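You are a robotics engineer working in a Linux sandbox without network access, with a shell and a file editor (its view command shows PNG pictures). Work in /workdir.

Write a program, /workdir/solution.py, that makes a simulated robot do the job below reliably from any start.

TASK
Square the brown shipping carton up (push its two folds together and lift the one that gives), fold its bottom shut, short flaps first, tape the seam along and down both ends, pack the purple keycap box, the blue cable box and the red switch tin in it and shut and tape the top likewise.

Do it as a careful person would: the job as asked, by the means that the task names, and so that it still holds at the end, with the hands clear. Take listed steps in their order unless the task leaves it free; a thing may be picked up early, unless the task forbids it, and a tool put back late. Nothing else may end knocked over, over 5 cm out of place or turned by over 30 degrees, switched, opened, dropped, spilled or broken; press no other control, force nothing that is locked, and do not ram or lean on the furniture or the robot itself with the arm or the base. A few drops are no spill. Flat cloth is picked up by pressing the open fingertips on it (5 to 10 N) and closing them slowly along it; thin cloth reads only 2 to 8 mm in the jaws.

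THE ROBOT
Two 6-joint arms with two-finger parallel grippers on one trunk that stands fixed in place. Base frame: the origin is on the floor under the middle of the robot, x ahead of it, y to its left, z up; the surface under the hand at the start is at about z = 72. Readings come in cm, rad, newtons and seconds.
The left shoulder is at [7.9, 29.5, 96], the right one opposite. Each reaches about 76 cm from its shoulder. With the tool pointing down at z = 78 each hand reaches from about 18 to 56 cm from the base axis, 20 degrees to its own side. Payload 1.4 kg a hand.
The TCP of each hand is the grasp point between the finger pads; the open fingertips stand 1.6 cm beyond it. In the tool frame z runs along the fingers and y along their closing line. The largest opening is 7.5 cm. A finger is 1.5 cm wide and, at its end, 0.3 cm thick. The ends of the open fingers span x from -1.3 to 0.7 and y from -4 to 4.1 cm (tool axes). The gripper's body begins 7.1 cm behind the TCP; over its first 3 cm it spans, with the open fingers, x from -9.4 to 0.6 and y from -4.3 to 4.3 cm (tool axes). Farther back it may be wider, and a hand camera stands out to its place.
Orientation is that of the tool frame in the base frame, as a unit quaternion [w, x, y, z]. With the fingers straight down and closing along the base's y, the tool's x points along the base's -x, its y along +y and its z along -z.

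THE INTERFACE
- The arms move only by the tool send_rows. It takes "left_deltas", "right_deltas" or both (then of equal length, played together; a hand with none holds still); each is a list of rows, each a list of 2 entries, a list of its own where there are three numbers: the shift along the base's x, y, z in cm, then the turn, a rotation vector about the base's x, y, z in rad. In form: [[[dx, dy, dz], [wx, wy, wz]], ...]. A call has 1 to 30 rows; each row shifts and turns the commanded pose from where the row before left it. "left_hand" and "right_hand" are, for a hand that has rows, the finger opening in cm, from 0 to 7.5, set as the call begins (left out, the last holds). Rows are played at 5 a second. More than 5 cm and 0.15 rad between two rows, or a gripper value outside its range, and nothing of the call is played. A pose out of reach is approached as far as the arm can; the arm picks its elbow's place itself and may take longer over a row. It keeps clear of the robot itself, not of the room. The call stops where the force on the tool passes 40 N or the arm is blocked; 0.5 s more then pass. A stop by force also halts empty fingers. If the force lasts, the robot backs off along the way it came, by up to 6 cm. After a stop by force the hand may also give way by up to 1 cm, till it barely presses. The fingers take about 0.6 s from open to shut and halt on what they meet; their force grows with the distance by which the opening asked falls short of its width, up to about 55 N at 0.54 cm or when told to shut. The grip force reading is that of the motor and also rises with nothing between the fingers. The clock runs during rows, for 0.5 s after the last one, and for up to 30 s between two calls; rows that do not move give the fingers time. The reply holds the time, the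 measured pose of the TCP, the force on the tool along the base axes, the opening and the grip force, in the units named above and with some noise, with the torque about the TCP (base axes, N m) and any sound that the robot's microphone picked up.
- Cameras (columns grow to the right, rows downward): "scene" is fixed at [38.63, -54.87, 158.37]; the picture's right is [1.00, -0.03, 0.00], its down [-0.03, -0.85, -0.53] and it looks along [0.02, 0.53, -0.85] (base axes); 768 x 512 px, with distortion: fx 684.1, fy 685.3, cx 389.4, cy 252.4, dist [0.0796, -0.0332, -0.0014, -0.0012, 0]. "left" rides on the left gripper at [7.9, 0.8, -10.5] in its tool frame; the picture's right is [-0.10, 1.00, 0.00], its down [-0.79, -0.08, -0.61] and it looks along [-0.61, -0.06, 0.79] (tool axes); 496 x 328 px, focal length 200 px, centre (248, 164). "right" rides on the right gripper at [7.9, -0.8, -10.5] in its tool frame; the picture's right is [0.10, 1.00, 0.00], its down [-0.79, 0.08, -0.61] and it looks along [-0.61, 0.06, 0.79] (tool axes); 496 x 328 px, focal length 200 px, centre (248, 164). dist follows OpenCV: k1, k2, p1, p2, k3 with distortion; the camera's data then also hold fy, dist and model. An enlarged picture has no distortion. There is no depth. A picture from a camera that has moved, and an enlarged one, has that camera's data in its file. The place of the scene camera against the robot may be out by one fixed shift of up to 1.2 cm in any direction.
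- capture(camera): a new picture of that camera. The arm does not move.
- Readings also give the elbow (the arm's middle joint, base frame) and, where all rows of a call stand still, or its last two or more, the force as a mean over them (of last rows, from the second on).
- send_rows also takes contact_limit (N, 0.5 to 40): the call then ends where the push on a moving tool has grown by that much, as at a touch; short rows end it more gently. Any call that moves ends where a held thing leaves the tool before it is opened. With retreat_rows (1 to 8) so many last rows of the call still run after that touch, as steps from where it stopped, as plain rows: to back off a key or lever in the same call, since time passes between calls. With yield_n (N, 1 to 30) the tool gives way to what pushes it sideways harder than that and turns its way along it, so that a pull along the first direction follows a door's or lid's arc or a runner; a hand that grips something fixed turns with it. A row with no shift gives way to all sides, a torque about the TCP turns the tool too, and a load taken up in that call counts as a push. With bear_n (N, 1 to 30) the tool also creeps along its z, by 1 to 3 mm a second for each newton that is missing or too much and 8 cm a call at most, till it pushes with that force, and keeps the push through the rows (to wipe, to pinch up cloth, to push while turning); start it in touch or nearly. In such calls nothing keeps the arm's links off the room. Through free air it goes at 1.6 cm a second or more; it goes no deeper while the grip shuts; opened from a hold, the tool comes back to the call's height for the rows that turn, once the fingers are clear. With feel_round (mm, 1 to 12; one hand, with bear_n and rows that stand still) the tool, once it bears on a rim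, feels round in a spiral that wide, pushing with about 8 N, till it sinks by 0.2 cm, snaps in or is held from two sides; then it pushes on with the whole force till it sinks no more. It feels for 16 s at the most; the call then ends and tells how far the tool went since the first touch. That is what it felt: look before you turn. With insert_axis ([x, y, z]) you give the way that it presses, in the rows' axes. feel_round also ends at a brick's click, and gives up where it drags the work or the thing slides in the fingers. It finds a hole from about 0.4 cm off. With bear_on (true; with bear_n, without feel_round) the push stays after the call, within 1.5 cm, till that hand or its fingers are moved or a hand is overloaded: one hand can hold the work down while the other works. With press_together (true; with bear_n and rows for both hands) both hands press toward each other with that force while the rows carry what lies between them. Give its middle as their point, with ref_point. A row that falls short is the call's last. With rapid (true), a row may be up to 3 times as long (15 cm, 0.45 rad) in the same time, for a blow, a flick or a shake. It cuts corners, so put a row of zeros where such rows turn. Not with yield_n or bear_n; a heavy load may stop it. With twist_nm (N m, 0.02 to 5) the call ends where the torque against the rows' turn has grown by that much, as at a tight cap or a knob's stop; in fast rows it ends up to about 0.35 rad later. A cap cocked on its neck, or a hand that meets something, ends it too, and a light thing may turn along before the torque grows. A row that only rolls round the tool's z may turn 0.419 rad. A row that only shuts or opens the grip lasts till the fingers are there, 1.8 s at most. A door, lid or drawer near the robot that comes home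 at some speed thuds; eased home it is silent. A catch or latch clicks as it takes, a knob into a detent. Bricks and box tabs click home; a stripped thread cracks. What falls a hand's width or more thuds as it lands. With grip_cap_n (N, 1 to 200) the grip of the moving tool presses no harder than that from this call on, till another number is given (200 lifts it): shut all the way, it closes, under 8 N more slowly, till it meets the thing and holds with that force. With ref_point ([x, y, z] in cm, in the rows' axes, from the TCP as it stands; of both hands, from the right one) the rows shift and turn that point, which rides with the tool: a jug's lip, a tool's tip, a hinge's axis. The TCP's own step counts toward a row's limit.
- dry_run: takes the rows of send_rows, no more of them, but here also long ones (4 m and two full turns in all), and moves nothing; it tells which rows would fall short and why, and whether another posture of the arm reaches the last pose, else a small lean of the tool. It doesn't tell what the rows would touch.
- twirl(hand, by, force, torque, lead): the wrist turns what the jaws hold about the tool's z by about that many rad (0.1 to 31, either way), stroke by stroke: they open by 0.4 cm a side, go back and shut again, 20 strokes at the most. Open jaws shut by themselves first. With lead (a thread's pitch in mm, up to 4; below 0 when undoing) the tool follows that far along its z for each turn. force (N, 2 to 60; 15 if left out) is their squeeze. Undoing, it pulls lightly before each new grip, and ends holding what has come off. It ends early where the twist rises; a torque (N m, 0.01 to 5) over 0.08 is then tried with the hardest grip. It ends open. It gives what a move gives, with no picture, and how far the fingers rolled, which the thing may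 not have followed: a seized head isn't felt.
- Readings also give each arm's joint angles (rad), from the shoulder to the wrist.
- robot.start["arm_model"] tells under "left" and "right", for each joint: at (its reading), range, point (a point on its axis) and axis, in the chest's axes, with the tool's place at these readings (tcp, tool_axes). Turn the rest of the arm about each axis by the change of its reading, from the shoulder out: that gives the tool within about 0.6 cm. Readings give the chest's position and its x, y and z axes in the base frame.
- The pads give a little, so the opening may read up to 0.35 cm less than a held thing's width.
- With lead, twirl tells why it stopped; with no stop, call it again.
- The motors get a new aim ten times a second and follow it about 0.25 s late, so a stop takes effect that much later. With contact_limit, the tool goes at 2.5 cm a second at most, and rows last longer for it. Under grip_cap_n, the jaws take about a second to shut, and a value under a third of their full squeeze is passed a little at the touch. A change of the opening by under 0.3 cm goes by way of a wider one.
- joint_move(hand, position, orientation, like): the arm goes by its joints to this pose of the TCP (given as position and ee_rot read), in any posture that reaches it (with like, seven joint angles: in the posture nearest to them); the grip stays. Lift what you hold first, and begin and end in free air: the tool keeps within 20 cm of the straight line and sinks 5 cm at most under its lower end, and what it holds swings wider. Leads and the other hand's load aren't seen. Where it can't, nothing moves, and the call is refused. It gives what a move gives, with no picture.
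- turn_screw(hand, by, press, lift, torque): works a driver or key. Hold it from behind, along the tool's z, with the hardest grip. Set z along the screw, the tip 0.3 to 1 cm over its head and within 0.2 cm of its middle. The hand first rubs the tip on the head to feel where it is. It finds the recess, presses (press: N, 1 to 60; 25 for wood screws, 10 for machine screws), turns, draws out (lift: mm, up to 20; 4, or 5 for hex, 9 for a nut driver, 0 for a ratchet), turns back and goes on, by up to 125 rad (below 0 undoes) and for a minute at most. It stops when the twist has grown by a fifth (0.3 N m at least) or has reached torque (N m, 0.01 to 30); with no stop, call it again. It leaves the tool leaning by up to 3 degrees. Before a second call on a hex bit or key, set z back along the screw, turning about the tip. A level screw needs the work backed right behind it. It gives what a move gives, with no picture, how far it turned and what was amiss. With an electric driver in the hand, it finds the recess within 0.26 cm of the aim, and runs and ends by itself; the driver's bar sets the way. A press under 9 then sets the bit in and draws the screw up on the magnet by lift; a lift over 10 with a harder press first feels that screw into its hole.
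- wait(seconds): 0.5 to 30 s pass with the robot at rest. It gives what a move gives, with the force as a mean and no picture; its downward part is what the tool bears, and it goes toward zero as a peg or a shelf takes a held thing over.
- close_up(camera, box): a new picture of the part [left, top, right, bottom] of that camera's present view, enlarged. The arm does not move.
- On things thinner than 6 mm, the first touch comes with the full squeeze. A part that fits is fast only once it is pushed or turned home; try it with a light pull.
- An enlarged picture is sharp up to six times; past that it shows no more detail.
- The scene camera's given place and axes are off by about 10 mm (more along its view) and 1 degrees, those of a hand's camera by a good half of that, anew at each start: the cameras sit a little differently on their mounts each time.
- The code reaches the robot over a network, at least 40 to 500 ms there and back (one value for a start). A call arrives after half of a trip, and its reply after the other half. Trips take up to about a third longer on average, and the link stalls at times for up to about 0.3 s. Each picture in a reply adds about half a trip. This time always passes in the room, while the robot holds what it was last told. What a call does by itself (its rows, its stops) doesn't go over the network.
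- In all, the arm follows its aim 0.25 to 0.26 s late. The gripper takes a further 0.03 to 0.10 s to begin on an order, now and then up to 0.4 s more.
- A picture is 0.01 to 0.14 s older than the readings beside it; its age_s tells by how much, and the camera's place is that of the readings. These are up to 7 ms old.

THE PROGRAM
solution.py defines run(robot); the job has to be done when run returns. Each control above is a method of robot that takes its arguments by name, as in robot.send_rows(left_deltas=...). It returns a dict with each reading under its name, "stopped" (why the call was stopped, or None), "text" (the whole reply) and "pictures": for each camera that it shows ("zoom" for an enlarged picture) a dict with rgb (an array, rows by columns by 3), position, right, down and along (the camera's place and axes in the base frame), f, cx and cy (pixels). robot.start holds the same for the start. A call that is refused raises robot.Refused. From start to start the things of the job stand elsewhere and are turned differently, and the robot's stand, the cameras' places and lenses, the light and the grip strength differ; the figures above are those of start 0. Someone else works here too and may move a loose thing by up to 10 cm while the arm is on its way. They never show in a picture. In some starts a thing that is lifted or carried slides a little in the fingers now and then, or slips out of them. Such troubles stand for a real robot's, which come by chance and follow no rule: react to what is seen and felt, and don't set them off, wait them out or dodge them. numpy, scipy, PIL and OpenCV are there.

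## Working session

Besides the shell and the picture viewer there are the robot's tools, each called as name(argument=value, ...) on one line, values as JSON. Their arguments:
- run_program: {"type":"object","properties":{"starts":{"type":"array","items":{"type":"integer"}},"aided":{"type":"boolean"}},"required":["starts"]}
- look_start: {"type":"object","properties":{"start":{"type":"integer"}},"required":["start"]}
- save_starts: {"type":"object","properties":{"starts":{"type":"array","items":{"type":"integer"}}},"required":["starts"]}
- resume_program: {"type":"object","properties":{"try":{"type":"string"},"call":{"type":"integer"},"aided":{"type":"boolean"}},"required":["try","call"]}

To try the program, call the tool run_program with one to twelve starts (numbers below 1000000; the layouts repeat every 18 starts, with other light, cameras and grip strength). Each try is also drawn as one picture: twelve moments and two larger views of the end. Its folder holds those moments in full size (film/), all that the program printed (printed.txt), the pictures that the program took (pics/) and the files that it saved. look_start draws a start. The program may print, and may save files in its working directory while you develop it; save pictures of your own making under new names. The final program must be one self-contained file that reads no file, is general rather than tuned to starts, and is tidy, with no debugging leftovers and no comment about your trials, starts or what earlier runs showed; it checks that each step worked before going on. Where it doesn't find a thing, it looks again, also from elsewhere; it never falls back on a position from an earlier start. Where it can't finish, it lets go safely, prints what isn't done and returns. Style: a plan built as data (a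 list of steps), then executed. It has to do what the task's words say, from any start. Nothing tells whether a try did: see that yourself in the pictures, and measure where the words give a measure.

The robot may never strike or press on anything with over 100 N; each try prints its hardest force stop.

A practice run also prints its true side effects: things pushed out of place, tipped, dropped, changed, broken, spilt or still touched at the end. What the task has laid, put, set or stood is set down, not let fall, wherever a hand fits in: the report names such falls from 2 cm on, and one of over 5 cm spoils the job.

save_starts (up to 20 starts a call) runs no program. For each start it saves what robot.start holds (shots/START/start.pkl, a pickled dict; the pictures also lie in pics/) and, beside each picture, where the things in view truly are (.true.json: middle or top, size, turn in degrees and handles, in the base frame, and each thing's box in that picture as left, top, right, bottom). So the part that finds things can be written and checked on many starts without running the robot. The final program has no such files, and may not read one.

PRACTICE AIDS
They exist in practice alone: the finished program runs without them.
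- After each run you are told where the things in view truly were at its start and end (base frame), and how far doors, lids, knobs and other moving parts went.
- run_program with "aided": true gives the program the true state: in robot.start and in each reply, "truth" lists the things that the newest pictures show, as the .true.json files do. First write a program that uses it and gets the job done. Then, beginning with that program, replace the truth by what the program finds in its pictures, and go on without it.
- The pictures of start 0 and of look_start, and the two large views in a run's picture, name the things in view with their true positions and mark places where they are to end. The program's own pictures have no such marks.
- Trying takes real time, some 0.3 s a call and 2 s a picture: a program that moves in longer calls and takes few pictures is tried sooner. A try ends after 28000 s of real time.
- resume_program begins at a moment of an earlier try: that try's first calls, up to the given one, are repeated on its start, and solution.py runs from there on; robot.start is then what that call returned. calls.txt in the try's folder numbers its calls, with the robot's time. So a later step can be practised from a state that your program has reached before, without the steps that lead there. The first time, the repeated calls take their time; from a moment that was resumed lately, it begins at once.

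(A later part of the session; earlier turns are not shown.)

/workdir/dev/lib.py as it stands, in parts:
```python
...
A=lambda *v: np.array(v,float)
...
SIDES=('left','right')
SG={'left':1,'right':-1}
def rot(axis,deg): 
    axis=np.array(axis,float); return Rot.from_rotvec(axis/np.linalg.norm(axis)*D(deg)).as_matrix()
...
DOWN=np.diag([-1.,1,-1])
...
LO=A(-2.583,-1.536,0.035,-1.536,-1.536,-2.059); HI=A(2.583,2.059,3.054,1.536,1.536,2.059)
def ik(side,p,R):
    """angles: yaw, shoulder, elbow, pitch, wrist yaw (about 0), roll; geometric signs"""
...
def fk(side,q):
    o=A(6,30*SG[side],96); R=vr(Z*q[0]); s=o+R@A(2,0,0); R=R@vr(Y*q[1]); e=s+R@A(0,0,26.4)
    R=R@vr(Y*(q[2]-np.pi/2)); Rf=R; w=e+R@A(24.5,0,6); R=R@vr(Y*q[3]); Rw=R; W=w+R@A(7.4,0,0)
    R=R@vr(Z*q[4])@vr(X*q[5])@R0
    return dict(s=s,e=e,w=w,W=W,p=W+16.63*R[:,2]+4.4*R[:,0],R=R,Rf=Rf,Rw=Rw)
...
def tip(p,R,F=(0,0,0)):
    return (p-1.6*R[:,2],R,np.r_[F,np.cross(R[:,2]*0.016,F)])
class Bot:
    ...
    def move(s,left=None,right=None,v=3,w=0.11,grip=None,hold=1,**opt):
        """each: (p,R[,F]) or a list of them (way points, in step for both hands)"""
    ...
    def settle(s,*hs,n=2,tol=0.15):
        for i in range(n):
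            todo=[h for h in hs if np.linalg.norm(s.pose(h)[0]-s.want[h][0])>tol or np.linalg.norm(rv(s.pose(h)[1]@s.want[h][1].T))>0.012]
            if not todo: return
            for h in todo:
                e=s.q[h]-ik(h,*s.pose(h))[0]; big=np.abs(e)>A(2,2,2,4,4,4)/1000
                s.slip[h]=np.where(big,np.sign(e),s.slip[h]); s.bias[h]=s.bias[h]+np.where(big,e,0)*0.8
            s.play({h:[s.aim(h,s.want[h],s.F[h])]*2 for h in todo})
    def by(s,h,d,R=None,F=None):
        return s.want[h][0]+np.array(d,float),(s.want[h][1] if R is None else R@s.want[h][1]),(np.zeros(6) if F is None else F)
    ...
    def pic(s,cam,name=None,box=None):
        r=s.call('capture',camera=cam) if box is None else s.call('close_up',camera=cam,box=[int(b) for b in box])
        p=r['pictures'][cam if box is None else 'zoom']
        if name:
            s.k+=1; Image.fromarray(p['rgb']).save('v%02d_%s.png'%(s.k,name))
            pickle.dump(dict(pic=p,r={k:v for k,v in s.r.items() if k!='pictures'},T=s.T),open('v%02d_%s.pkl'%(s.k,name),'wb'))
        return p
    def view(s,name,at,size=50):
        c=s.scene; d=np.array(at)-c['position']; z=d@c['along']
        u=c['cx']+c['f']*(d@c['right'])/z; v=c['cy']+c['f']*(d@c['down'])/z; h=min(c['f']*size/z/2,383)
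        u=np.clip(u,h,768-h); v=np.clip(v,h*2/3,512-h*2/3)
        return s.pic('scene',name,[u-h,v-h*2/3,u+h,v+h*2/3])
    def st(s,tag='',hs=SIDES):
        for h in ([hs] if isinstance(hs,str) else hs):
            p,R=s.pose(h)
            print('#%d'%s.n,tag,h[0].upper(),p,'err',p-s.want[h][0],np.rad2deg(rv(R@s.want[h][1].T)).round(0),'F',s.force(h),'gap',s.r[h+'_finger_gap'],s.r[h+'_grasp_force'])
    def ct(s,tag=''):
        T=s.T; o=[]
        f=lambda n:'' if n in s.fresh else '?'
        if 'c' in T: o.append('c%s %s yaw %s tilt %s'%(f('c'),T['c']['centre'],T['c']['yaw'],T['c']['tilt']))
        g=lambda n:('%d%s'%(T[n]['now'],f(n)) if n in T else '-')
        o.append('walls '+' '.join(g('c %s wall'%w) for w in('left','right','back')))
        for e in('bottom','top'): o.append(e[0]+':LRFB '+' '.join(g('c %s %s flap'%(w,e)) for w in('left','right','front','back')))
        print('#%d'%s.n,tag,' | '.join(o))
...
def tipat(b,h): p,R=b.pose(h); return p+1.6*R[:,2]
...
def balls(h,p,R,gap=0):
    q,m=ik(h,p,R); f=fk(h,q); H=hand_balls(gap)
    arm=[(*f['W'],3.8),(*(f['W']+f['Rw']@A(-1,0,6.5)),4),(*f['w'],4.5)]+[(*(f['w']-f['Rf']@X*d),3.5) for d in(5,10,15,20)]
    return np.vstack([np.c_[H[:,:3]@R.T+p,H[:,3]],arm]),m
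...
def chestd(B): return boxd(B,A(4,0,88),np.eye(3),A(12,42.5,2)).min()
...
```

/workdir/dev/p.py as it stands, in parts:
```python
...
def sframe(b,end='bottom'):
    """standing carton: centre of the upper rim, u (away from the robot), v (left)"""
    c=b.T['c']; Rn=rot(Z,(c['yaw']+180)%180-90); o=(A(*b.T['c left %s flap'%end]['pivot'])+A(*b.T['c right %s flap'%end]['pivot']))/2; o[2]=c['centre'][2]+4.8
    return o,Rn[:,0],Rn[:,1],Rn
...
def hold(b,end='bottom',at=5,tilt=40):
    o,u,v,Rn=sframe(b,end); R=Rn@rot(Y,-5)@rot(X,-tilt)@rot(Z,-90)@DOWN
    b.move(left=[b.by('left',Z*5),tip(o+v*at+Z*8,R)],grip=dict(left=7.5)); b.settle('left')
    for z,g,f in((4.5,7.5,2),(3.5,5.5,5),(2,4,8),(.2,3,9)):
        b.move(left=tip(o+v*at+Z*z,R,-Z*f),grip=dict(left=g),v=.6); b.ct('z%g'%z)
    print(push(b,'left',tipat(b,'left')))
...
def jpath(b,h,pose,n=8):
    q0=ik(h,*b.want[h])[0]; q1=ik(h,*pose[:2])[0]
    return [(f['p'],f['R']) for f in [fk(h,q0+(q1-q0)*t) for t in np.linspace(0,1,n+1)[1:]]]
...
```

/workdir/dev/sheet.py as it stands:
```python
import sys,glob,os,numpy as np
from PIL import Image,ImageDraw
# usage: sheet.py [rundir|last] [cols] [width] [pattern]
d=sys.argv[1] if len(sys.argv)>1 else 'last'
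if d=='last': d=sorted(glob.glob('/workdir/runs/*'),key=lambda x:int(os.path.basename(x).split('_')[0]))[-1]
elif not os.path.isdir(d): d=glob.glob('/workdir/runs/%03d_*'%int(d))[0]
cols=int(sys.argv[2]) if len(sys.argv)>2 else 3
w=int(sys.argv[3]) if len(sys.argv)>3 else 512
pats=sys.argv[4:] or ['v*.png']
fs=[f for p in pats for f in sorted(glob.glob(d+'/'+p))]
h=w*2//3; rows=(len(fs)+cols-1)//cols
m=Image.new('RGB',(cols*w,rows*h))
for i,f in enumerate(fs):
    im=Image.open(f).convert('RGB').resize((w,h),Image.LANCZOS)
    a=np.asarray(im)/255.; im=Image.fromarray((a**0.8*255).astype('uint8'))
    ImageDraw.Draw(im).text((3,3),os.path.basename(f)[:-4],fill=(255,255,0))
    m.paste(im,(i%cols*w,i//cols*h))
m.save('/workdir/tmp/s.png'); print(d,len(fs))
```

```bash
cd /workdir; cat dev/p.py; cat dev/mk.sh; cat dev/e13.py; cat runs/040_start2/printed.txt | head -80
```

```text
ROL=A(14.05,-5.1,0); HUB=A(3.25,.78,0)
def gun(b):
    t=b.T['red tape gun']; return A(*t['centre']),rot(Z,t['yaw'])
def gt(b,tag=''):
    t=b.T['red tape gun']; print('#%d'%b.n,tag,'gun' if 'red tape gun' in b.fresh else 'gun?',t['centre'],t['yaw'],t['tilt'])
def turn_gun(b,hub,yaw):
    o,G=gun(b); g=A(-5,-1.8,-.3)
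    b.move(right=(o+G@g+Z*9,G@DOWN),grip=dict(right=6)); b.settle('right')
    b.move(right=(o+G@g,G@DOWN),v=1.5); b.grip(right=0); b.st('gun','right')
    G2=rot(Z,yaw); h0=o+G@HUB; P=[]
    for s in np.linspace(0,1,8):
        h,Gs=lerp((h0,G),(hub,G2),s); P.append((h+Gs@(g-HUB)+Z*.5,Gs@DOWN,Z*2))
    b.move(right=P+[(P[-1][0]-Z*.5,P[-1][1])]); b.grip(right=6); b.move(right=b.by('right',Z*10)); gt(b,'turned')
def square(b):
    o,ex,ey,base=cframe(b)
    RL=rot(ey,-35)@base; RR=base
    L=o-ex*11.6+Z*.15; Rr=o+ex*25.3
    b.move(right=tip(Rr+ex*2+Z*8,RR),left=tip(L+Z*8,RL),grip=dict(left=0,right=0))
    b.move(left=tip(L+Z*1.8,RL),right=tip(Rr+ex*2+Z*1.8,RR),v=2); b.settle('left')
    b.move(left=tip(L,RL,-Z*3),right=tip(Rr+ex*2,RR,-Z*3),v=1)
    L=tipat(b,'left'); Rr[2]=tipat(b,'right')[2]
    b.move(left=tip(L,RL,-Z*3),right=[tip(Rr+ex*2+Z*.25,RR),tip(Rr+Z*.2,RR,-ex*4)],v=.5)
    Rr=Rr-ex*1.2
    for f in [10,18,23,28,32]:
        b.move(left=tip(L,RL,ex*f*.8-Z*4),right=tip(Rr+Z*(.3 if f<12 else 1.2),RR,-ex*f),v=.5,hold=2)
        if b.T['c back wall']['now']<175: break
    print('pop at',f,b.force('right'))
    o,ex,ey,base=cframe(b)
    B=o+ex*10.6+Z*.3
    def arc(th,r=15.4): return B+r*(ex*np.cos(D(th))+Z*np.sin(D(th)))
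    def at(th,f):
        R=rot(ex,min(th,90)/3)@rot(ey,-min(th,100)/3.6)@base; F=-f*unit(unit(arc(th)-L)*.8+.2*unit(arc(th)-B))
        return tip(arc(th)+R[:,2]*min(2,1+th/40)-R[:,1]*.6+F*.08,R,F)
    for th,f in [(10,f-3),(15,16),(20,13),(30,10),(45,7),(65,5),(90,3.5),(105,3)]:
        r=at(th,f)
        b.move(left=tip(L,rot(ey,-35-th/6)@base,-ex*(r[2][:3]@ex)*.8-Z*2),right=r,v=.7)
    b.move(left=b.by('left',-ex*12+Z*14))
    b.move(right=[at(th,3) for th in (112,120,127,133)],v=.8,hold=3); b.call('wait',seconds=8); b.ct('135')
    b.move(right=[at(th,0) for th in (125,115,105,97,90,82)],v=.8)
    b.move(right=b.by('right',Z*4+ex*2.5),v=1); b.ct('rel')
def stand(b,to,yaw=10):
    o,ex,ey,base=cframe(b); h='right'
    Rc=rot(Z,b.T['c']['yaw']+90); P=o+ey*12.2
    Rt=lambda a,Rc=Rc:Rc@rot(Y,a)@rot(Z,90)@DOWN
    def at(t,u,z): return P+Rc@rot(Y,t)@A(u-24.6,0,15.5+z)
    R=Rt(-48); n=Rc@rot(Y,42)@Z
    b.move(right=tip(at(0,-2.5,6)+n*2,R),grip=dict(right=4))
    b.move(right=tip(at(0,-2.5,-3)+n*2,R),v=1.5)
    b.move(right=[tip(at(t,u,z)+n*2,R) for t,u,z in [(0,2.5,-3),(10,3.2,-2),(20,3.8,-1.4),(30,4.3,-.8),(42,5,0)]],v=1.2)
    b.move(right=tip(at(42,5,0),R),v=.6,grip=dict(right=0),hold=3)
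    Rn=rot(Z,yaw); Q=A(*to,72.9)-Rn@X*7.8
    def at2(t,u,z): return Q+Rn@rot(Y,t)@A(u-24.6,0,15.5+z)
    b.move(right=[tip(at(42,5,0)+Z*2,R),tip(at2(70,5,0)+Z*2,Rt(-20,Rn))],v=1.5)
    b.move(right=tip(at2(70,5,0),Rt(-20,Rn)),v=.7)
    b.grip(right=2.5)
    b.move(right=[tip(at2(t,4,0),Rt(-20,Rn)) for t in (75,80,85,90)],v=.8)
    b.move(right=b.by(h,Z*7-X*1,rot(Y,-10))); b.ct()
def sframe(b,end='bottom'):
    """standing carton: centre of the upper rim, u (away from the robot), v (left)"""
    c=b.T['c']; Rn=rot(Z,(c['yaw']+180)%180-90); o=(A(*b.T['c left %s flap'%end]['pivot'])+A(*b.T['c right %s flap'%end]['pivot']))/2; o[2]=c['centre'][2]+4.8
    return o,Rn[:,0],Rn[:,1],Rn
def flap(b,n,end='bottom'):
    """hinge middle, axis (positive folds in), inward direction, half length"""
    t=b.T['c %s %s flap'%(n,end)]; H=A(*t['pivot']); ax=unit([*t['axis'][:2],0]); 
    if np.cross(ax,Z)@(sframe(b,end)[0]-H)<0: ax=-ax
    return H,ax,np.cross(ax,Z),7.15 if n in('left','right') else 10.2
def panels(b,skip=(),end='bottom'):
    out=[]
    for n in('left','right','front','back'):
        H,ax,inw,hl=flap(b,n,end); F=np.column_stack([ax,-inw,Z])
        out.append((H-Z*8.6,F,A(hl,.2,8.6)))
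        if n not in skip: F=rot(ax,b.T['c %s %s flap'%(n,end)]['now'])@F; out.append((H+F[:,2]*3.8,F,A(hl,.2,3.8)))
    return out
def room(h,path,boxes,gap=0):
    m=9
    for x in path:
        B,k=balls(h,x[0],x[1],gap); m=min(m,k*10,chestd(B)-1,*[boxd(B,*y).min() for y in boxes])
    return m
PARK={'left':(A(33,24,98),DOWN),'right':(A(33,-42,98),DOWN)}
def shorts(b,upto=118,end="bottom",P=5.5):
    o,u,v,Rn=sframe(b,end); u=flap(b,'left',end)[1]; u=u*np.sign(u[0]); v=np.cross(Z,u); Rn=np.column_stack([u,v,Z])
    def at(h,a,off=.3,r=6,f=0):
        sg=SG[h]; d=Z*np.cos(D(a))-v*sg*np.sin(D(a)); n=v*sg*np.cos(D(a))+Z*np.sin(D(a))
        R=Rn@rot(Y,-5)@rot(X,-sg*np.interp(a,[0,60],[32,42]))@rot(Z,-90*sg)@DOWN
        return tip(o+v*sg*10.6-Z*.4+d*r+n*(off+.4),R,-n*f)
    go=lambda aa,off=.3,r=6,f=0,**kw:b.move(**{h:[at(h,a,off,r,f*np.interp(a,[10,20,40],[0,.4,1])) for a in aa] for h in SIDES},**kw)
    go([0],3,11,grip=dict(left=7.5,right=7.5)); go([0],2.5)
    for aa in ([10,20],[30,40],[50,60],[75,90],[105,upto]):
        go(aa,f=P,v=.8,hold=2); b.ct('%d'%aa[-1]); print('   ',[push(b,h,tipat(b,h)) for h in SIDES],[b.pose(h)[0]-b.want[h][0] for h in SIDES])
    go([100,80,60],v=1.2); b.ct(' rel')
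    b.move(**{h:b.by(h,Z*4+v*SG[h]*12) for h in SIDES})
def prebend(b,n,end='bottom'):
    H,ax,inw,hl=flap(b,n,end); u=ax*np.sign(ax[0]); Rn=np.column_stack([u,np.cross(Z,u),Z]); bx=panels(b,[n],end)
    def at(a,lean,pit,du,r=5):
        return tip(H+rot(ax,a)@(Z*r-inw*.17)+u*du,rot(ax,lean)@Rn@rot(Y,pit)@DOWN)
    def paths(*k):
        return [at(0,0,*k,r=9),at(0,0,*k)],[at(a,a,*k) for a in(13,27,40,54)],[at(40,40,*k),at(27,27,*k)],[at(27,27,*k,r=10)]
    res=sorted([(round(float(room(h,sum(paths(pit,du),[]),bx,3.5)),2),h,pit,du) for h in SIDES for pit in(0,-10,-20,-30) for du in(-4,-2,0,2,4)],reverse=True); print(res[:3])
    _,h,*k=res[0]; P=paths(*k)
    b.move(**{h:[(P[0][0][0]+Z*1,P[0][0][1]),P[0][0]]},grip={h:3.5}); b.move(**{h:P[0][1]},v=1.5); b.grip(**{h:0})
    b.move(**{h:P[1]},w=.08,hold=10); b.ct('50')
    b.move(**{h:P[2]}); b.grip(**{h:3.5}); b.move(**{h:P[3]}); b.ct('away')
TAPE=(47,-16,135)
def longs(b,end='bottom',tau=85,top=78):
    o,u,v,Rn=sframe(b,end)
    names=sorted(('front','back'),key=lambda n:-flap(b,n,end)[0][0])
    tips=[flap(b,n,end)[0]+flap(b,n,end)[2]*7.6*np.sin(D(b.T['c %s %s flap'%(n,end)]['now'])) for n in('left','right')]
    m=(tips[0]+tips[1])/2-u*.5; m[2]=o[2]; RH=Rn@rot(Y,-30)@DOWN
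    for k,n in enumerate(names):
        H,ax,inw,hl=flap(b,n,end); e=ax*np.sign(ax[1])
        def at(a,dep=3.2,r=5):
            F=rot(ax,a); z=-(Z*np.cos(D(tau))+e*np.sin(D(tau)))
            return tip(H+F@(Z*r-inw*.17)+e*(hl-dep),F@frame(z,x=-Z))
        b.move(left=[(at(0,-4)[0]+Z*2,at(0)[1]),at(0,-2)],grip=dict(left=3.5)); b.move(left=at(0),v=1.5); b.grip(left=0); b.ct('pinch')
        if k==0:
            b.move(right=tip(m+Z*11,RH),grip=dict(right=7.5)); b.move(right=tip(m+Z*4,RH)); b.settle('right'); b.move(right=tip(m-Z*.8,RH,-Z*2),v=1); b.ct('held'); b.pic('right','held')
            b.move(left=[at(a) for a in(15,30,45)],w=.08); b.ct('45'); b.view('45',o,60)
            b.move(right=[tip(m+Z*11-u*2,RH),tip(m+Z*11-v*18,RH)]); b.ct('out')
        else: b.move(left=[at(a) for a in(15,30,45)],w=.08); b.ct('45')
        b.move(left=[at(a) for a in(60,top)],w=.08); b.call('wait',seconds=20); b.ct('top'); b.st('','left')
        b.move(left=[at(a) for a in(60,43)]); out=at(43,-4)
        if k:
            def mv(x,t):
                Q=rot(Z,(TAPE[2]-np.rad2deg(np.arctan2(v[1],v[0])))*t); return o+(A(*TAPE[:2],o[2])-o)*t+Q@(x[0]-o),Q@x[1]
            b.move(right=PARK['right']); b.move(left=[mv(at(43),t) for t in(.25,.5,.75,1)],v=1.2,w=.07); out=mv(out,1)
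        b.grip(left=2.5); b.move(left=out); b.ct('rel')
def hold(b,end='bottom',at=5,tilt=40):
    o,u,v,Rn=sframe(b,end); R=Rn@rot(Y,-5)@rot(X,-tilt)@rot(Z,-90)@DOWN
    b.move(left=[b.by('left',Z*5),tip(o+v*at+Z*8,R)],grip=dict(left=7.5)); b.settle('left')
    for z,g,f in((4.5,7.5,2),(3.5,5.5,5),(2,4,8),(.2,3,9)):
        b.move(left=tip(o+v*at+Z*z,R,-Z*f),grip=dict(left=g),v=.6); b.ct('z%g'%z)
    print(push(b,'left',tipat(b,'left')))
def gpose(roller,d,al):
    x=-Z*np.cos(D(al))+d*np.sin(D(al)); y=-(d*np.cos(D(al))+Z*np.sin(D(al))); G=np.column_stack([x,y,np.cross(x,y)])
    return roller-G@ROL,G
def jpath(b,h,pose,n=8):
    q0=ik(h,*b.want[h])[0]; q1=ik(h,*pose[:2])[0]
    return [(f['p'],f['R']) for f in [fk(h,q0+(q1-q0)*t) for t in np.linspace(0,1,n+1)[1:]]]
GG=A(-5,-1.8,-.3); RG=rot(Y,-20)@rot(Z,180)@DOWN
def gh(roller,d,al,F=(0,0,0)):
    c,G=gpose(roller,d,al); p=c+G@GG
    return p,G@RG,np.r_[F,np.cross((roller-p)/100,F)]
def rollat(b): p,R=b.pose('right'); return p+R@RG.T@(ROL-GG)
def take_gun(b):
    o,G=gun(b); p=o+G@GG; R=G@RG
    b.move(right=(p+Z*18,b.want['right'][1]),grip=dict(right=6)); b.move(right=jpath(b,'right',(p+Z*9,R))); b.settle('right'); b.pic('right','over')
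    b.move(right=(p,R),v=1.5); b.grip(right=0); b.st('gun','right'); gt(b)
    b.mem['gun1']=(p,R)
    b.load['right']=(3.5,RG.T@(A(3,-.5,0)-GG))
    b.move(right=(p+Z*12,R),v=1.5,hold=3); b.st('up','right'); jst(b,'right'); b.pic('right','up'); gt(b)
HIGH=fk('left',A(-.3,-.35,1.75,.6,0,0)); HIGH=(HIGH['p'],HIGH['R'])
def tape(b,end='bottom',AL=-52,P=5.5):
    o,u,v,Rn=sframe(b,end); b.load['right']=(4.2,b.load['right'][1]); st=dict(du=0)
    def g(s,z,al,fs,fz,gain=.5,say=False):
        b.move(right=gh(o+u*st['du']+v*s+Z*z,v,al,v*fs+Z*fz),v=1.2,hold=1)
        r=(rollat(b)-o)@Rn; st['du']=np.clip(st['du']-gain*r[0],-1.5,1.5)
        print(b.n,'%.1f %.1f %d'%(s,z,al),r.round(1),(push(b,'right',rollat(b))@Rn).round(0),'rip'*b.r['text'].count('rip,')+'rip'*('heard: rip' in b.r['text']),'snap'*('snap' in b.r['text']))
        return r
    b.move(right=jpath(b,'right',gh(o-v*15-u*14+Z*3,v,15))); b.move(right=[gh(o-v*15+Z*3,v,15),gh(o-v*15-Z*6.3,v,15)]); g(-14,-6.3,15,0,0,1); b.pic('scene'); gt(b); print(gpose(o-v*14-Z*6.3,v,15)[0])
    r=g(-12.07,-6.3,15,P,0); w=r[1]
    for z in (-6.3,-4.5,-2.7,-1.2,-.6,0,.5,1,1.5,2):
        r=g(w,z,15,P,0)
        if r[1]>w+1.3: break
    r[2]=min(r[2],z+.6)
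    for s in np.arange(r[1],1.5,2.2): r=g(s,r[2],15,0,-7)
    R=rot(Z,-90)@rot(Y,-70)@rot(Z,40)@DOWN; L=o+u*5.3+v*2+Z*.2
    b.move(left=[b.by('left',Z*3+v*2),b.by('left',Z*6+v*2+u*12)]); b.move(left=jpath(b,'left',tip(L+Z*4+u*5,R)),grip=dict(left=0)); b.move(left=tip(L+Z*2,R)); b.move(left=tip(L+Z*.3,R,-Z*12),v=1); b.st('','left'); b.pic('left','l'); b.pic('scene','s'); b.save('m')
    for s,al in((3,0),(5,-25),(7,AL)): r=g(s,r[2],al,0,-6)
    for s in np.arange(8.8,14,.8):
        t=r[2]; r=g(s,t,AL,0,-5)
        if r[2]<t-.8: break
    r=g(r[1],t-2,AL,-2,0)
    for z in (2,2,3.5,5,6.5,7.8): r=g(r[1],t-z,AL,-P,0)
    g(r[1]+2,t-7,AL,0,0); b.ct()
    b.pic('scene','e'); g(15,0,-45,0,0); g(14,7,-20,0,0)
    b.move(left=[tip(L+Z*3,R),tip(L+Z*8+Y*15,R)])
def put_gun(b):
    p,R=b.mem['gun1']; b.move(right=jpath(b,'right',(p+Z*22,R))); b.move(right=(p+Z*3,R)); b.move(right=(p,R),v=1); b.load['right']=None; b.move(right=(p,R)); b.grip(right=6); b.move(right=(p+Z*12,R)); b.move(right=jpath(b,'right',PARK['right']))
#!/bin/bash
# mk.sh [-r RUNNO TAG] files...
cd /workdir/dev
if [ "$1" == "-r" ]; then f=$(ls /workdir/runs/$(printf %03d $2)_*/state_$3.pkl); shift 3; (cat lib.py; echo "BLOB='$(base64 -w0 $f)'"; cat "$@") > ../solution.py
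else cat lib.py "$@" > ../solution.py; fi
date +%T
def run(robot):
    b=Bot(robot); b.pic('scene')
    longs(b); b.pic('scene'); b.save('a'); hold(b,at=6.5); take_gun(b); b.save('b'); tape(b); o,u,v,Rn=sframe(b)
    b.move(right=gh(o-v*12-u*14+Z*6,v,15)); put_gun(b); b.move(left=jpath(b,'left',(A(20,56,98),rot(Z,60)@DOWN))); b.view('f',o,45); gt(b); b.save('c')
#78 pinch c [38.0, -11.4, 85.7] yaw -82.0 tilt 91 | walls 87 87 92 | b:LRFB 77 67 -1 0 | t:LRFB 1 0 1 1
#82 held c [38.1, -11.5, 85.3] yaw -82.0 tilt 90 | walls 87 87 92 | b:LRFB 99 99 -1 -1 | t:LRFB 1 0 1 4
#84 45 c [38.1, -11.5, 85.3] yaw -81.0 tilt 90 | walls 89 89 90 | b:LRFB 100 101 -1 42 | t:LRFB 1 0? 1 1
#86 out c [38.1, -11.6, 85.3] yaw -82.0 tilt 90 | walls 89 89 90 | b:LRFB 85 87 -1 42 | t:LRFB 1 0? 1 1
#88 top c [37.5, -11.7, 85.4] yaw -83.0 tilt 88 | walls 89 89 90 | b:LRFB 88 88 -1 74 | t:LRFB 1 0? 0 1
#88  L [46.54 -1.99 92.63] err [ 0.03 -0.02  1.3 ] [-2. -1.  0.] F [-0.6  0.8  5.3] gap 0.26 56.2
#91 rel c [37.8, -11.8, 85.3] yaw -83.0 tilt 90 | walls 89 89 90 | b:LRFB 86 86 -1 42 | t:LRFB 1 0 1 1
#94 pinch c [38.4, -11.6, 85.4] yaw -82.0 tilt 90 | walls 89 89 90 | b:LRFB 86 86 0 42 | t:LRFB 1 0 1 1
#95 45 c [40.2, -12.1, 86.5] yaw -79.0 tilt 94 | walls 90 90 89 | b:LRFB 86 85 37 40 | t:LRFB 1 0 1 3
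#97 top c [40.4, -12.3, 86.3] yaw -80.0 tilt 93 | walls 91 91 88 | b:LRFB 88 88 72 40 | t:LRFB 1 0? 1 5
#97  L [41.79 -2.62 92.68] err [0.16 0.01 1.35] [-2. -4. -0.] F [-3.2  1.2  4.7] gap 0.26 56.1
#102 rel c [40.7, -20.0, 85.3] yaw -53.0 tilt 90 | walls 89 89 90 | b:LRFB 86 86 41 40 | t:LRFB 1 0? 0 1
SAVED a at call 103
#107 z4.5 c [39.5, -20.9, 85.2] yaw -53.0 tilt 86 | walls 89 89 90 | b:LRFB 88 88 74 40 | t:LRFB 1 0? 5 1
#108 z3.5 c [40.2, -20.3, 85.3] yaw -52.0 tilt 90 | walls 89 89 90 | b:LRFB 89 88 77 51 | t:LRFB 1 0? 4 1
#109 z2 c [40.1, -20.5, 85.3] yaw -51.0 tilt 90 | walls 89 89 91 | b:LRFB 87 88 43 64 | t:LRFB 1 0? 2 1
#110 z0.2 c [40.9, -20.0, 85.5] yaw -51.0 tilt 91 | walls 89 89 90 | b:LRFB 87 88 43 62 | t:LRFB 1 0? 1 6
[  3.4   -7.13 -19.05]
  !IK right [ 44.94 -53.55  93.5 ] [-0.5   1.14  0.24  1.76  0.   -0.5 ] -0.22
  !IK right [ 44.85 -53.4   93.03] [-0.51  1.15  0.24  1.75  0.01 -0.42] -0.22
#116 gun R [ 45.12 -53.59  75.78] err [ 0.18 -0.04  0.28] [-0. -1. -0.] F [-1.  -1.4  4.3] gap 2.18 55.8
#116  gun [46.8, -48.6, 75.9] 51.0 1
#117 up R [ 45.14 -53.25  87.52] err [0.2  0.3  0.02] [ 0. -0. -0.] F [-0.6  0.8 -7.1] gap 2.18 55.8
#117  r e [-1.08 -0.17 -3.65] dq(mrad) [ -4. -51. -27.  21.  76.   7.] tau [-0.19 -2.91 -1.75  0.06  0.99  0.11] F [-0.6  0.8 -7.1]
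#118  gun [46.8, -48.6, 87.1] 51.0 4
SAVED b at call 118
122 -14.0 -6.3 15 [  0.2 -13.6  -6.1] [-1. -0. -0.]  
#123  gun [61.9, -32.6, 96.5] 115.0 94
[ 61.6  -33.08  96.35]
124 -12.1 -6.3 15 [ -0.1 -12.2  -6.1] [-0.  6. -1.]  
125 -12.2 -6.3 15 [ -0.1 -12.2  -5.9] [-0.  6. -1.]  
126 -12.2 -4.5 15 [ -0.1 -12.1  -4.4] [-1.  6. -1.]  
127 -12.2 -2.7 15 [ -0.1 -12.1  -2.5] [-0.  6. -0.]  
128 -12.2 -1.2 15 [ -0.1 -12.1  -1.3] [-1.  6. -0.]  
129 -12.2 -0.6 15 [  0.1 -10.8   0.3] [-1.  5. -1.]  
130 -10.8 0.0 15 [  0.1 -11.4   0.1] [ 0.  1. -7.]  
131 -8.6 0.1 15 [  0.1 -11.3   0.2] [ 1.  2. -7.]  
132 -6.4 0.2 15 [  0.2 -11.1   0.3] [ 2.  3. -8.]  
133 -4.2 0.3 15 [  0.3 -11.    0.4] [ 3.  4. -8.]  
134 -2.0 0.4 15 [  0.3 -10.8   0.5] [ 3.  5. -8.]  
135 0.2 0.5 15 [  0.4 -10.6   0.7] [ 3.  6. -7.]  
  [136] stopped in row 5 (left hand): the held thing left the tool; the commanded pose is now the measured one
#136 STOP L [42.56 -7.42 94.96] err [-7.69 -7.17 -2.56] [ 2. -4.  2.] F [-1.8  3.4 -0.6] gap 3.01 0.1
#136 STOP R [ 55.17 -25.79 109.99] err [ 2.93 -3.93  1.51] [ -9. -10.  -8.] F [-0.5  0.3  0.4] gap 2.18 56.0
#136  c [40.6, -20.4, 85.3] yaw -47.0 tilt 90 | walls 90 90 89 | b:LRFB 87 88 42 47 | t:LRFB 1 0? 1 0
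Traceback (most recent call last):
  File "solution.py", line 396, in run
    longs(b); b.pic('scene'); b.save('a'); hold(b,at=6.5); take_gun(b); b.save('b'); tape(b); o,u,v,Rn=sframe(b)
                                                                                     ~~~~^^^
  File "solution.py", line 382, in tape
    b.move(left=[b.by('left',Z*3+v*2),b.by('left',Z*6+v*2+u*12)]); b.move(left=jpath(b,'left',tip(L+Z*4+u*5,R)),grip=dict(left=0)); b.move(left=tip(L+Z*2,R)); b.move(left=tip(L+Z*.3,R,-Z*12),v=1); b.st('','left'); b.pic('left','l'); b.pic('scene','s'); b.save('m')
    ~~~~~~^^^^^^^^^^^^^^^^^^^^^^^^^^^^^^^^^^^^^^^^^^^^^^^^^^^^^^^
  File "solution.py", line 127, in move
    return s.play(paths,grip,**opt)
           ~~~~~~^^^^^^^^^^^^^^^^^^
  File "solution.py", line 105, in play
    s.st('STOP'); s.ct(); s.pic('scene','stop'); raise RuntimeError('stop')
                                                 ^^^^^^^^^^^^^^^^^^^^^^^^^^
RuntimeError: stop
```

```bash
cd /workdir/dev; cat > e14.py <<'E'
def run(robot):
    b=Bot(robot); b.pic('scene'); b.ct()
    o,u,v,Rn=sframe(b); R=Rn@rot(Y,-5)@rot(X,-40)@rot(Z,-90)@DOWN; print(o,u); at=6.5
    b.st('','left'); b.move(left=b.by('left',Z*5)); b.pic('scene'); b.ct()
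    b.move(left=[tip(o+v*at+Z*8,R)],grip=dict(left=7.5)); b.st('','left'); b.view('a',o,45); b.ct(); b.settle('left'); b.st('','left'); b.pic('left','l')
    for z,g,f in((6,7.5,0),(4.5,7.5,2),(3.5,7.5,5),(2,7,8),(.2,5,9)):
        b.move(left=tip(o+v*at+Z*z,R,-Z*f),grip=dict(left=g),v=.6); b.pic('left','l%g'%z); b.ct('z%g'%z); print((tipat(b,'left')-o)@Rn)
    b.view('b',o,45)
E
./mk.sh -r 40 a p.py e14.py
```

```text
02:44:11
```

resume_program(try="runs/040_start2", call=103, aided=true)

```text
start 2: the program ran to its end; ended at 294 s after 20 calls; force stops 0; side effects: order carton back bottom is still touched; order carton front bottom is still touched; picture: runs/041_start2/film.png
truly, at the start (base frame, cm): brown shipping carton middle [45.0, -8.3, 73.1], turned -93.0 degrees; purple keycap box middle [39.6, 21.6, 74.4], turned -46.0 degrees; brown shipping carton inside top [40.8, -8.1, 80.7], turned -93.0 degrees; blue cable box middle [66.3, 14.8, 74.7], turned -93.0 degrees; red switch tin middle [58.4, 8.2, 75.0], turned -68.0 degrees; folded purple t-shirt middle [39.5, 59.9, 75.1], turned -89.0 degrees; folded purple t-shirt middle [39.2, 60.2, 73.0], turned -91.0 degrees; brown shipping carton front bottom flap middle [36.4, -7.8, 73.1], turned to 0.0 degrees (shut 90.0, open 0.0); brown shipping carton left bottom flap middle [36.9, -4.9, 73.7], turned to 0.0 degrees (shut 90.0, open 0.0); brown shipping carton back bottom flap middle [35.6, -22.8, 74.0], turned to 0.0 degrees (shut 90.0, open 0.0); brown shipping carton left wall middle [45.1, -5.2, 73.7], turned to 2.0 degrees (shut 90.0, open 0.0); brown shipping carton back wall middle [44.3, -23.2, 74.0], turned to 178.0 degrees (shut 90.0, open 0.0); packing board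 middle [47.6, -15.9, 72.4], turned -93.0 degrees; brown shipping carton left top flap middle [53.4, -5.6, 73.7], turned to 0.0 degrees (shut 90.0, open 0.0); brown shipping carton front top flap middle [53.6, -8.7, 73.1], turned to 0.0 degrees (shut 90.0, open 0.0); brown shipping carton back top flap middle [52.9, -23.6, 74.0], turned to 0.0 degrees (shut 90.0, open 0.0)
truly, at the end (base frame, cm): brown shipping carton middle [40.8, -19.9, 85.3], turned -53.0 degrees; purple keycap box middle [39.6, 21.6, 74.4], turned -46.0 degrees; brown shipping carton inside top [46.9, -15.2, 89.5], turned -53.0 degrees; blue cable box middle [66.3, 14.7, 74.7], turned -93.0 degrees; red switch tin middle [58.9, 9.2, 75.0], turned -65.0 degrees; brown shipping carton left bottom flap middle [42.7, -9.8, 89.7], turned to 90.0 degrees (shut 90.0, open 0.0); brown shipping carton left wall middle [40.4, -6.7, 85.3], turned to 89.7 degrees (shut 90.0, open 0.0); brown shipping carton back bottom flap middle [50.0, -12.9, 90.7], turned to 81.2 degrees (shut 90.0, open 0.0); brown shipping carton front bottom flap middle [43.8, -17.5, 90.1], turned to 90.3 degrees (shut 90.0, open 0.0); brown shipping carton back wall middle [53.0, -10.6, 85.3], turned to 90.3 degrees (shut 90.0, open 0.0); brown shipping carton right bottom flap middle [51.1, -20.7, 89.7], turned to 90.0 degrees (shut 90.0, open 0.0); brown shipping carton left top flap middle [40.5, -6.8, 77.0], turned to 1.1 degrees (shut 90.0, open 0.0); brown shipping carton back top flap middle [52.9, -10.7, 76.7], turned to 1.8 degrees (shut 90.0, open 0.0); brown shipping carton front top flap middle [40.9, -19.8, 76.7], turned to 2.1 degrees (shut 90.0, open 0.0); brown shipping carton right wall middle [53.4, -23.7, 85.3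], turned to 89.7 degrees (shut 90.0, open 0.0); packing board middle [47.6, -15.9, 72.4], turned -93.0 degrees
truly, parts that move: brown shipping carton front bottom flap turns from 90 (shut) to 0 (open) degrees: 0 at the start, -1.5 to 90.3 on the way, 90.3 at the end; brown shipping carton left bottom flap turns from 90 (shut) to 0 (open) degrees: 0 at the start, 0 to 100.5 on the way, 90 at the end; brown shipping carton back bottom flap turns from 90 (shut) to 0 (open) degrees: 0 at the start, -1.8 to 81.2 on the way, 81.2 at the end; brown shipping carton left wall turns from 90 (shut) to 0 (open) degrees: 2 at the start, 2 to 91.1 on the way, 89.7 at the end; brown shipping carton back wall turns from 90 (shut) to 0 (open) degrees: 178 at the start, 88.9 to 178 on the way, 90.3 at the end; brown shipping carton left top flap turns from 90 (shut) to 0 (open) degrees: 0 at the start, 0 to 1.3 on the way, 1.1 at the end; brown shipping carton front top flap turns from 90 (shut) to 0 (open) degrees: 0 at the start, 0 to 2.2 on the way, 2.1 at the end; brown shipping carton back top flap turns from 90 (shut) to 0 (open) degrees: 0 at the start, 0 to 6.1 on the way, 1.8 at the end
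#105  c [40.7, -20.0, 85.3] yaw -53.0 tilt 90 | walls 89 89 90 | b:LRFB 86 86 41 40 | t:LRFB 1 0? 0 1
[ 46.8 -15.3  90.1] [0.8 0.6 0. ]
#105  L [33.26 -7.84 93.91] err [-0.09  0.04 -0.06] [-0.  1.  0.] F [ 2.6 -1.  -1.9] gap 2.46 0.0
#107  c [40.7, -20.0, 85.3] yaw -53.0 tilt 90 | walls 89 89 90 | b:LRFB 86 86 41 40 | t:LRFB 1 0? 0 1
#108  L [42.14 -9.62 99.33] err [-0.04 -0.27  0.01] [-1. -0.  0.] F [-3.9  6.  -3. ] gap 7.46 0.0
#109  c [40.7, -20.0, 85.3] yaw -53.0 tilt 90 | walls 89 89 90 | b:LRFB 86 86 41 40 | t:LRFB 1 0? 0 1
#111  L [42.04 -9.27 99.09] err [-0.14  0.08 -0.23] [0. 0. 0.] F [1.4 0.3 1.9] gap 7.46 0.1
#114 z6 c [41.0, -19.7, 85.6] yaw -53.0 tilt 91 | walls 89 89 90 | b:LRFB 86 86 46 41 | t:LRFB 1 0? 0 2
[-0.37  6.33  5.96]
#116 z4.5 c [40.9, -19.7, 85.3] yaw -53.0 tilt 90 | walls 89 89 90 | b:LRFB 87 87 57 49 | t:LRFB 1 0? 0 3
[-0.41  6.13  4.48]
#118 z3.5 c [40.8, -19.8, 85.3] yaw -53.0 tilt 90 | walls 89 89 90 | b:LRFB 88 88 69 53 | t:LRFB 1 0? 1 2
[-0.24  6.21  3.49]
#120 z2 c [40.8, -19.8, 85.3] yaw -53.0 tilt 90 | walls 89 89 90 | b:LRFB 89 89 85 68 | t:LRFB 1 0? 1 2
[-0.12  6.27  2.06]
#122 z0.2 c [40.8, -19.9, 85.3] yaw -53.0 tilt 90 | walls 89 89 90 | b:LRFB 90 90 90 81 | t:LRFB 1 0? 2 1
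[-0.16  6.26  1.4 ]
```

```bash
cd /workdir/dev; python3 sheet.py last 3 500
```

```text
/workdir/runs/041_start2 8
```

View /workdir/tmp/s.png

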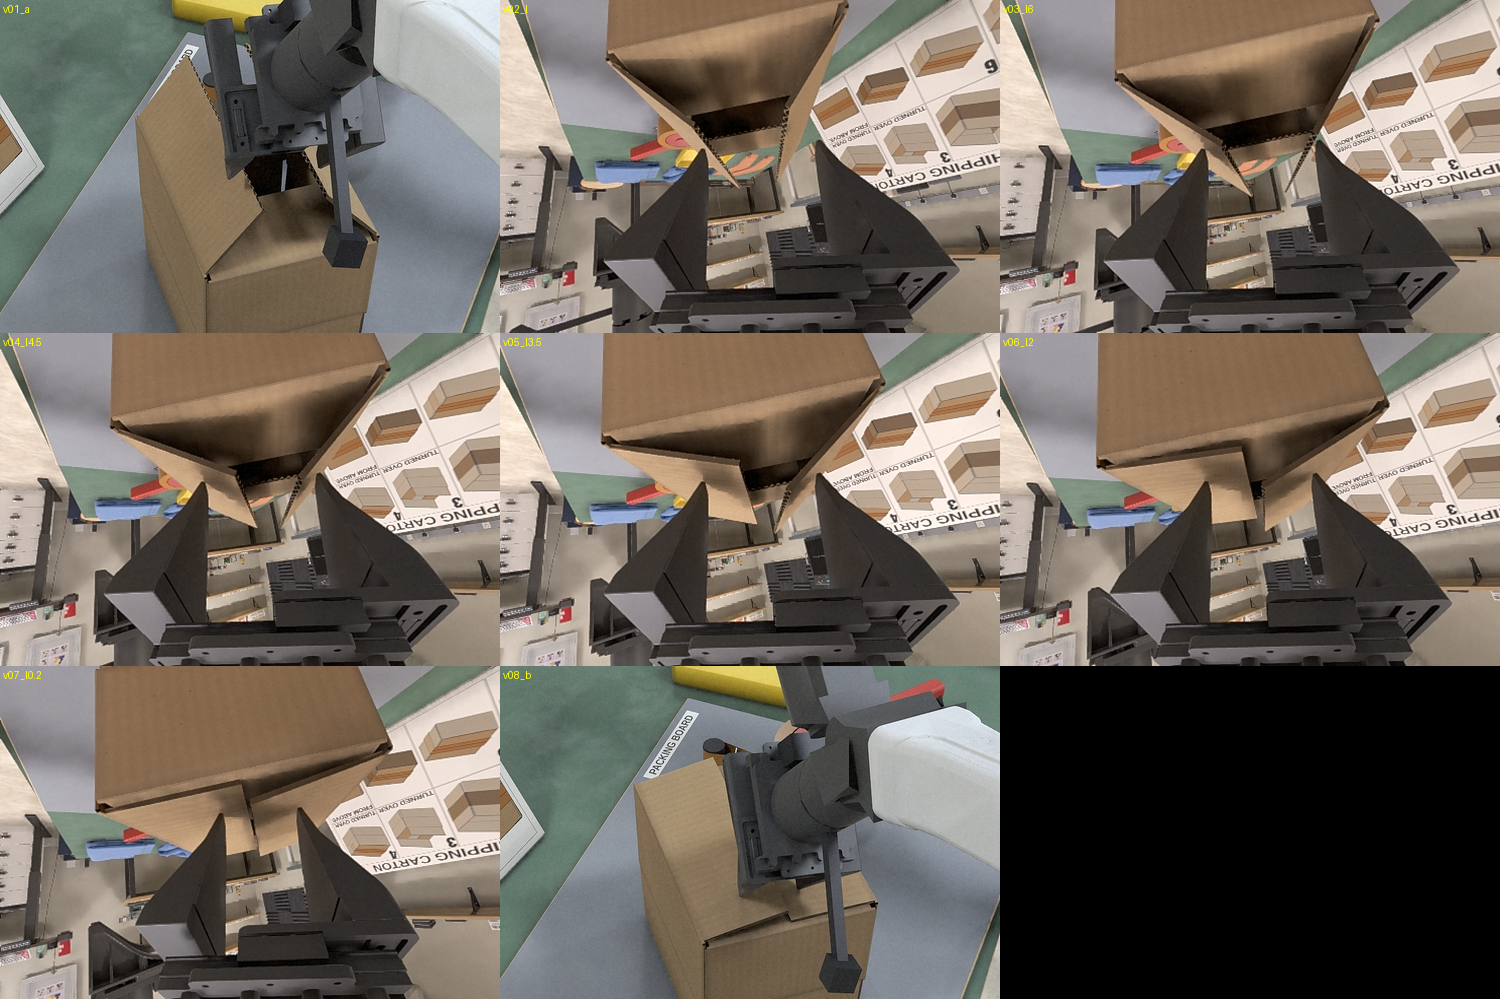

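```bash
cd /workdir/dev
cat > e15.py <<'E'
def run(robot):
    b=Bot(robot); rng=np.random.default_rng(1); b.mem['go_on']=True
    AW={h:fk(h,A(SG[h]*.9,-.2,1.6,1.2,0,0)) for h in SIDES}; AW={h:(f['p'],f['R']) for h,f in AW.items()}
    for h in SIDES[::-1]: b.move(**{h:jpath(b,h,AW[h])})
    b.pic('scene','scene')
    for h in SIDES:
        k=0
        while k<22:
            q=A(-SG[h]*rng.uniform(-.3,1.0),rng.uniform(-.3,1.),rng.uniform(.6,2.4),rng.uniform(-.3,1.5),rng.uniform(-1.1,1.1),rng.uniform(-1.9,1.9)); f=fk(h,q)
            c=f['p']+f['R']@A(7.9,0,-10.5); a=f['R']@A(-.61,0,.79)
            if a[2]>-.25: continue
            t=c+a*(73-c[2])/a[2]
            if not(40<t[0]<90 and -45<t[1]<20) or c[2]>115: continue
            q0=ik(h,*b.want[h])[0]; ok=True
            for s in np.linspace(0,1,12):
                g=fk(h,q0+(q-q0)*s); B,m=balls(h,g['p'],g['R'],7.5)
                if (B[:,2]-B[:,3]).min()<86 or chestd(B)<3 or (B[:,0]+B[:,3]).max()>64 or m<0: ok=False
            if not ok: continue
            b.move(**{h:jpath(b,h,(f['p'],f['R']))},v=4,w=.14,hold=3); b.pic(h,h); k+=1
            if k%6==0:
                for sg in(1,-1):
                    g=fk(h,np.clip(q+sg*A(.04,.05,.05,.06,.06,.06),LO,HI)); b.move(**{h:[(g['p'],g['R']),(f['p'],f['R'])]},hold=3); b.pic(h,h)
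        b.move(**{h:jpath(b,h,AW[h])})
    p=b.pic('left','z',[0,0,496,328]); print(p['rgb'].shape,{k:v for k,v in p.items() if k!='rgb'})
    p=b.pic('scene','z',[0,0,768,512]); print(p['rgb'].shape)
    print(robot.start['arm_model']['left'])
E
./mk.sh p.py e15.py; cat camu.py
```

```text
02:49:38
import numpy as np, json, cv2, pickle
from PIL import Image
def load(path):
    if path.endswith('.pkl'): return pickle.load(open(path,'rb'))['pic']
    c=json.load(open(path[:-4]+'.json')); c={k:(np.array(v) if isinstance(v,list) else v) for k,v in c.items()}
    c['rgb']=np.asarray(Image.open(path).convert('RGB')); return c
def proj(c,P):
    d=np.asarray(P,float)-c['position']; z=d@c['along']; x=d@c['right']/z; y=d@c['down']/z
    if c.get('dist') is not None:
        k1,k2,p1,p2,k3=c['dist']; r=x*x+y*y; s=1+k1*r+k2*r*r+k3*r**3
        x,y=x*s+2*p1*x*y+p2*(r+2*x*x), y*s+p1*(r+2*y*y)+2*p2*x*y
    return np.stack([c['cx']+c['f']*x,c['cy']+c.get('fy',c['f'])*y],-1)
def ray(c,u,v):
    x=(u-c['cx'])/c['f']; y=(v-c['cy'])/c.get('fy',c['f'])
    if c.get('dist') is not None:
        x,y=cv2.undistortPoints(np.array([[[x,y]]],float),np.eye(3),np.array(c['dist'],float))[0,0]
    return c['along']+x*c['right']+y*c['down']
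def hit(c,u,v,z):
    d=ray(c,u,v); return c['position']+d*(z-c['position'][2])/d[2]
def ortho(c,o,ex,ey,w,h,res):
    xs=(np.arange(int(w*res))/res-w/2); ys=-(np.arange(int(h*res))/res-h/2)
    P=np.array(o)+xs[None,:,None]*np.array(ex)+ys[:,None,None]*np.array(ey)
    uv=proj(c,P).astype('float32')
    return cv2.remap(c['rgb'],uv[...,0],uv[...,1],cv2.INTER_CUBIC)
def grid(im,res,step=1):
    im=im.copy(); h,w=im.shape[:2]; o=im.copy()
    for i in range(-40,41,step):
        col=(255,255,0) if i%5==0 else (255,255,255)
        cv2.line(o,(int(w/2+i*res),0),(int(w/2+i*res),h),col,1); cv2.line(o,(0,int(h/2+i*res)),(w,int(h/2+i*res)),col,1)
    return cv2.addWeighted(im,0.7,o,0.3,0)
```

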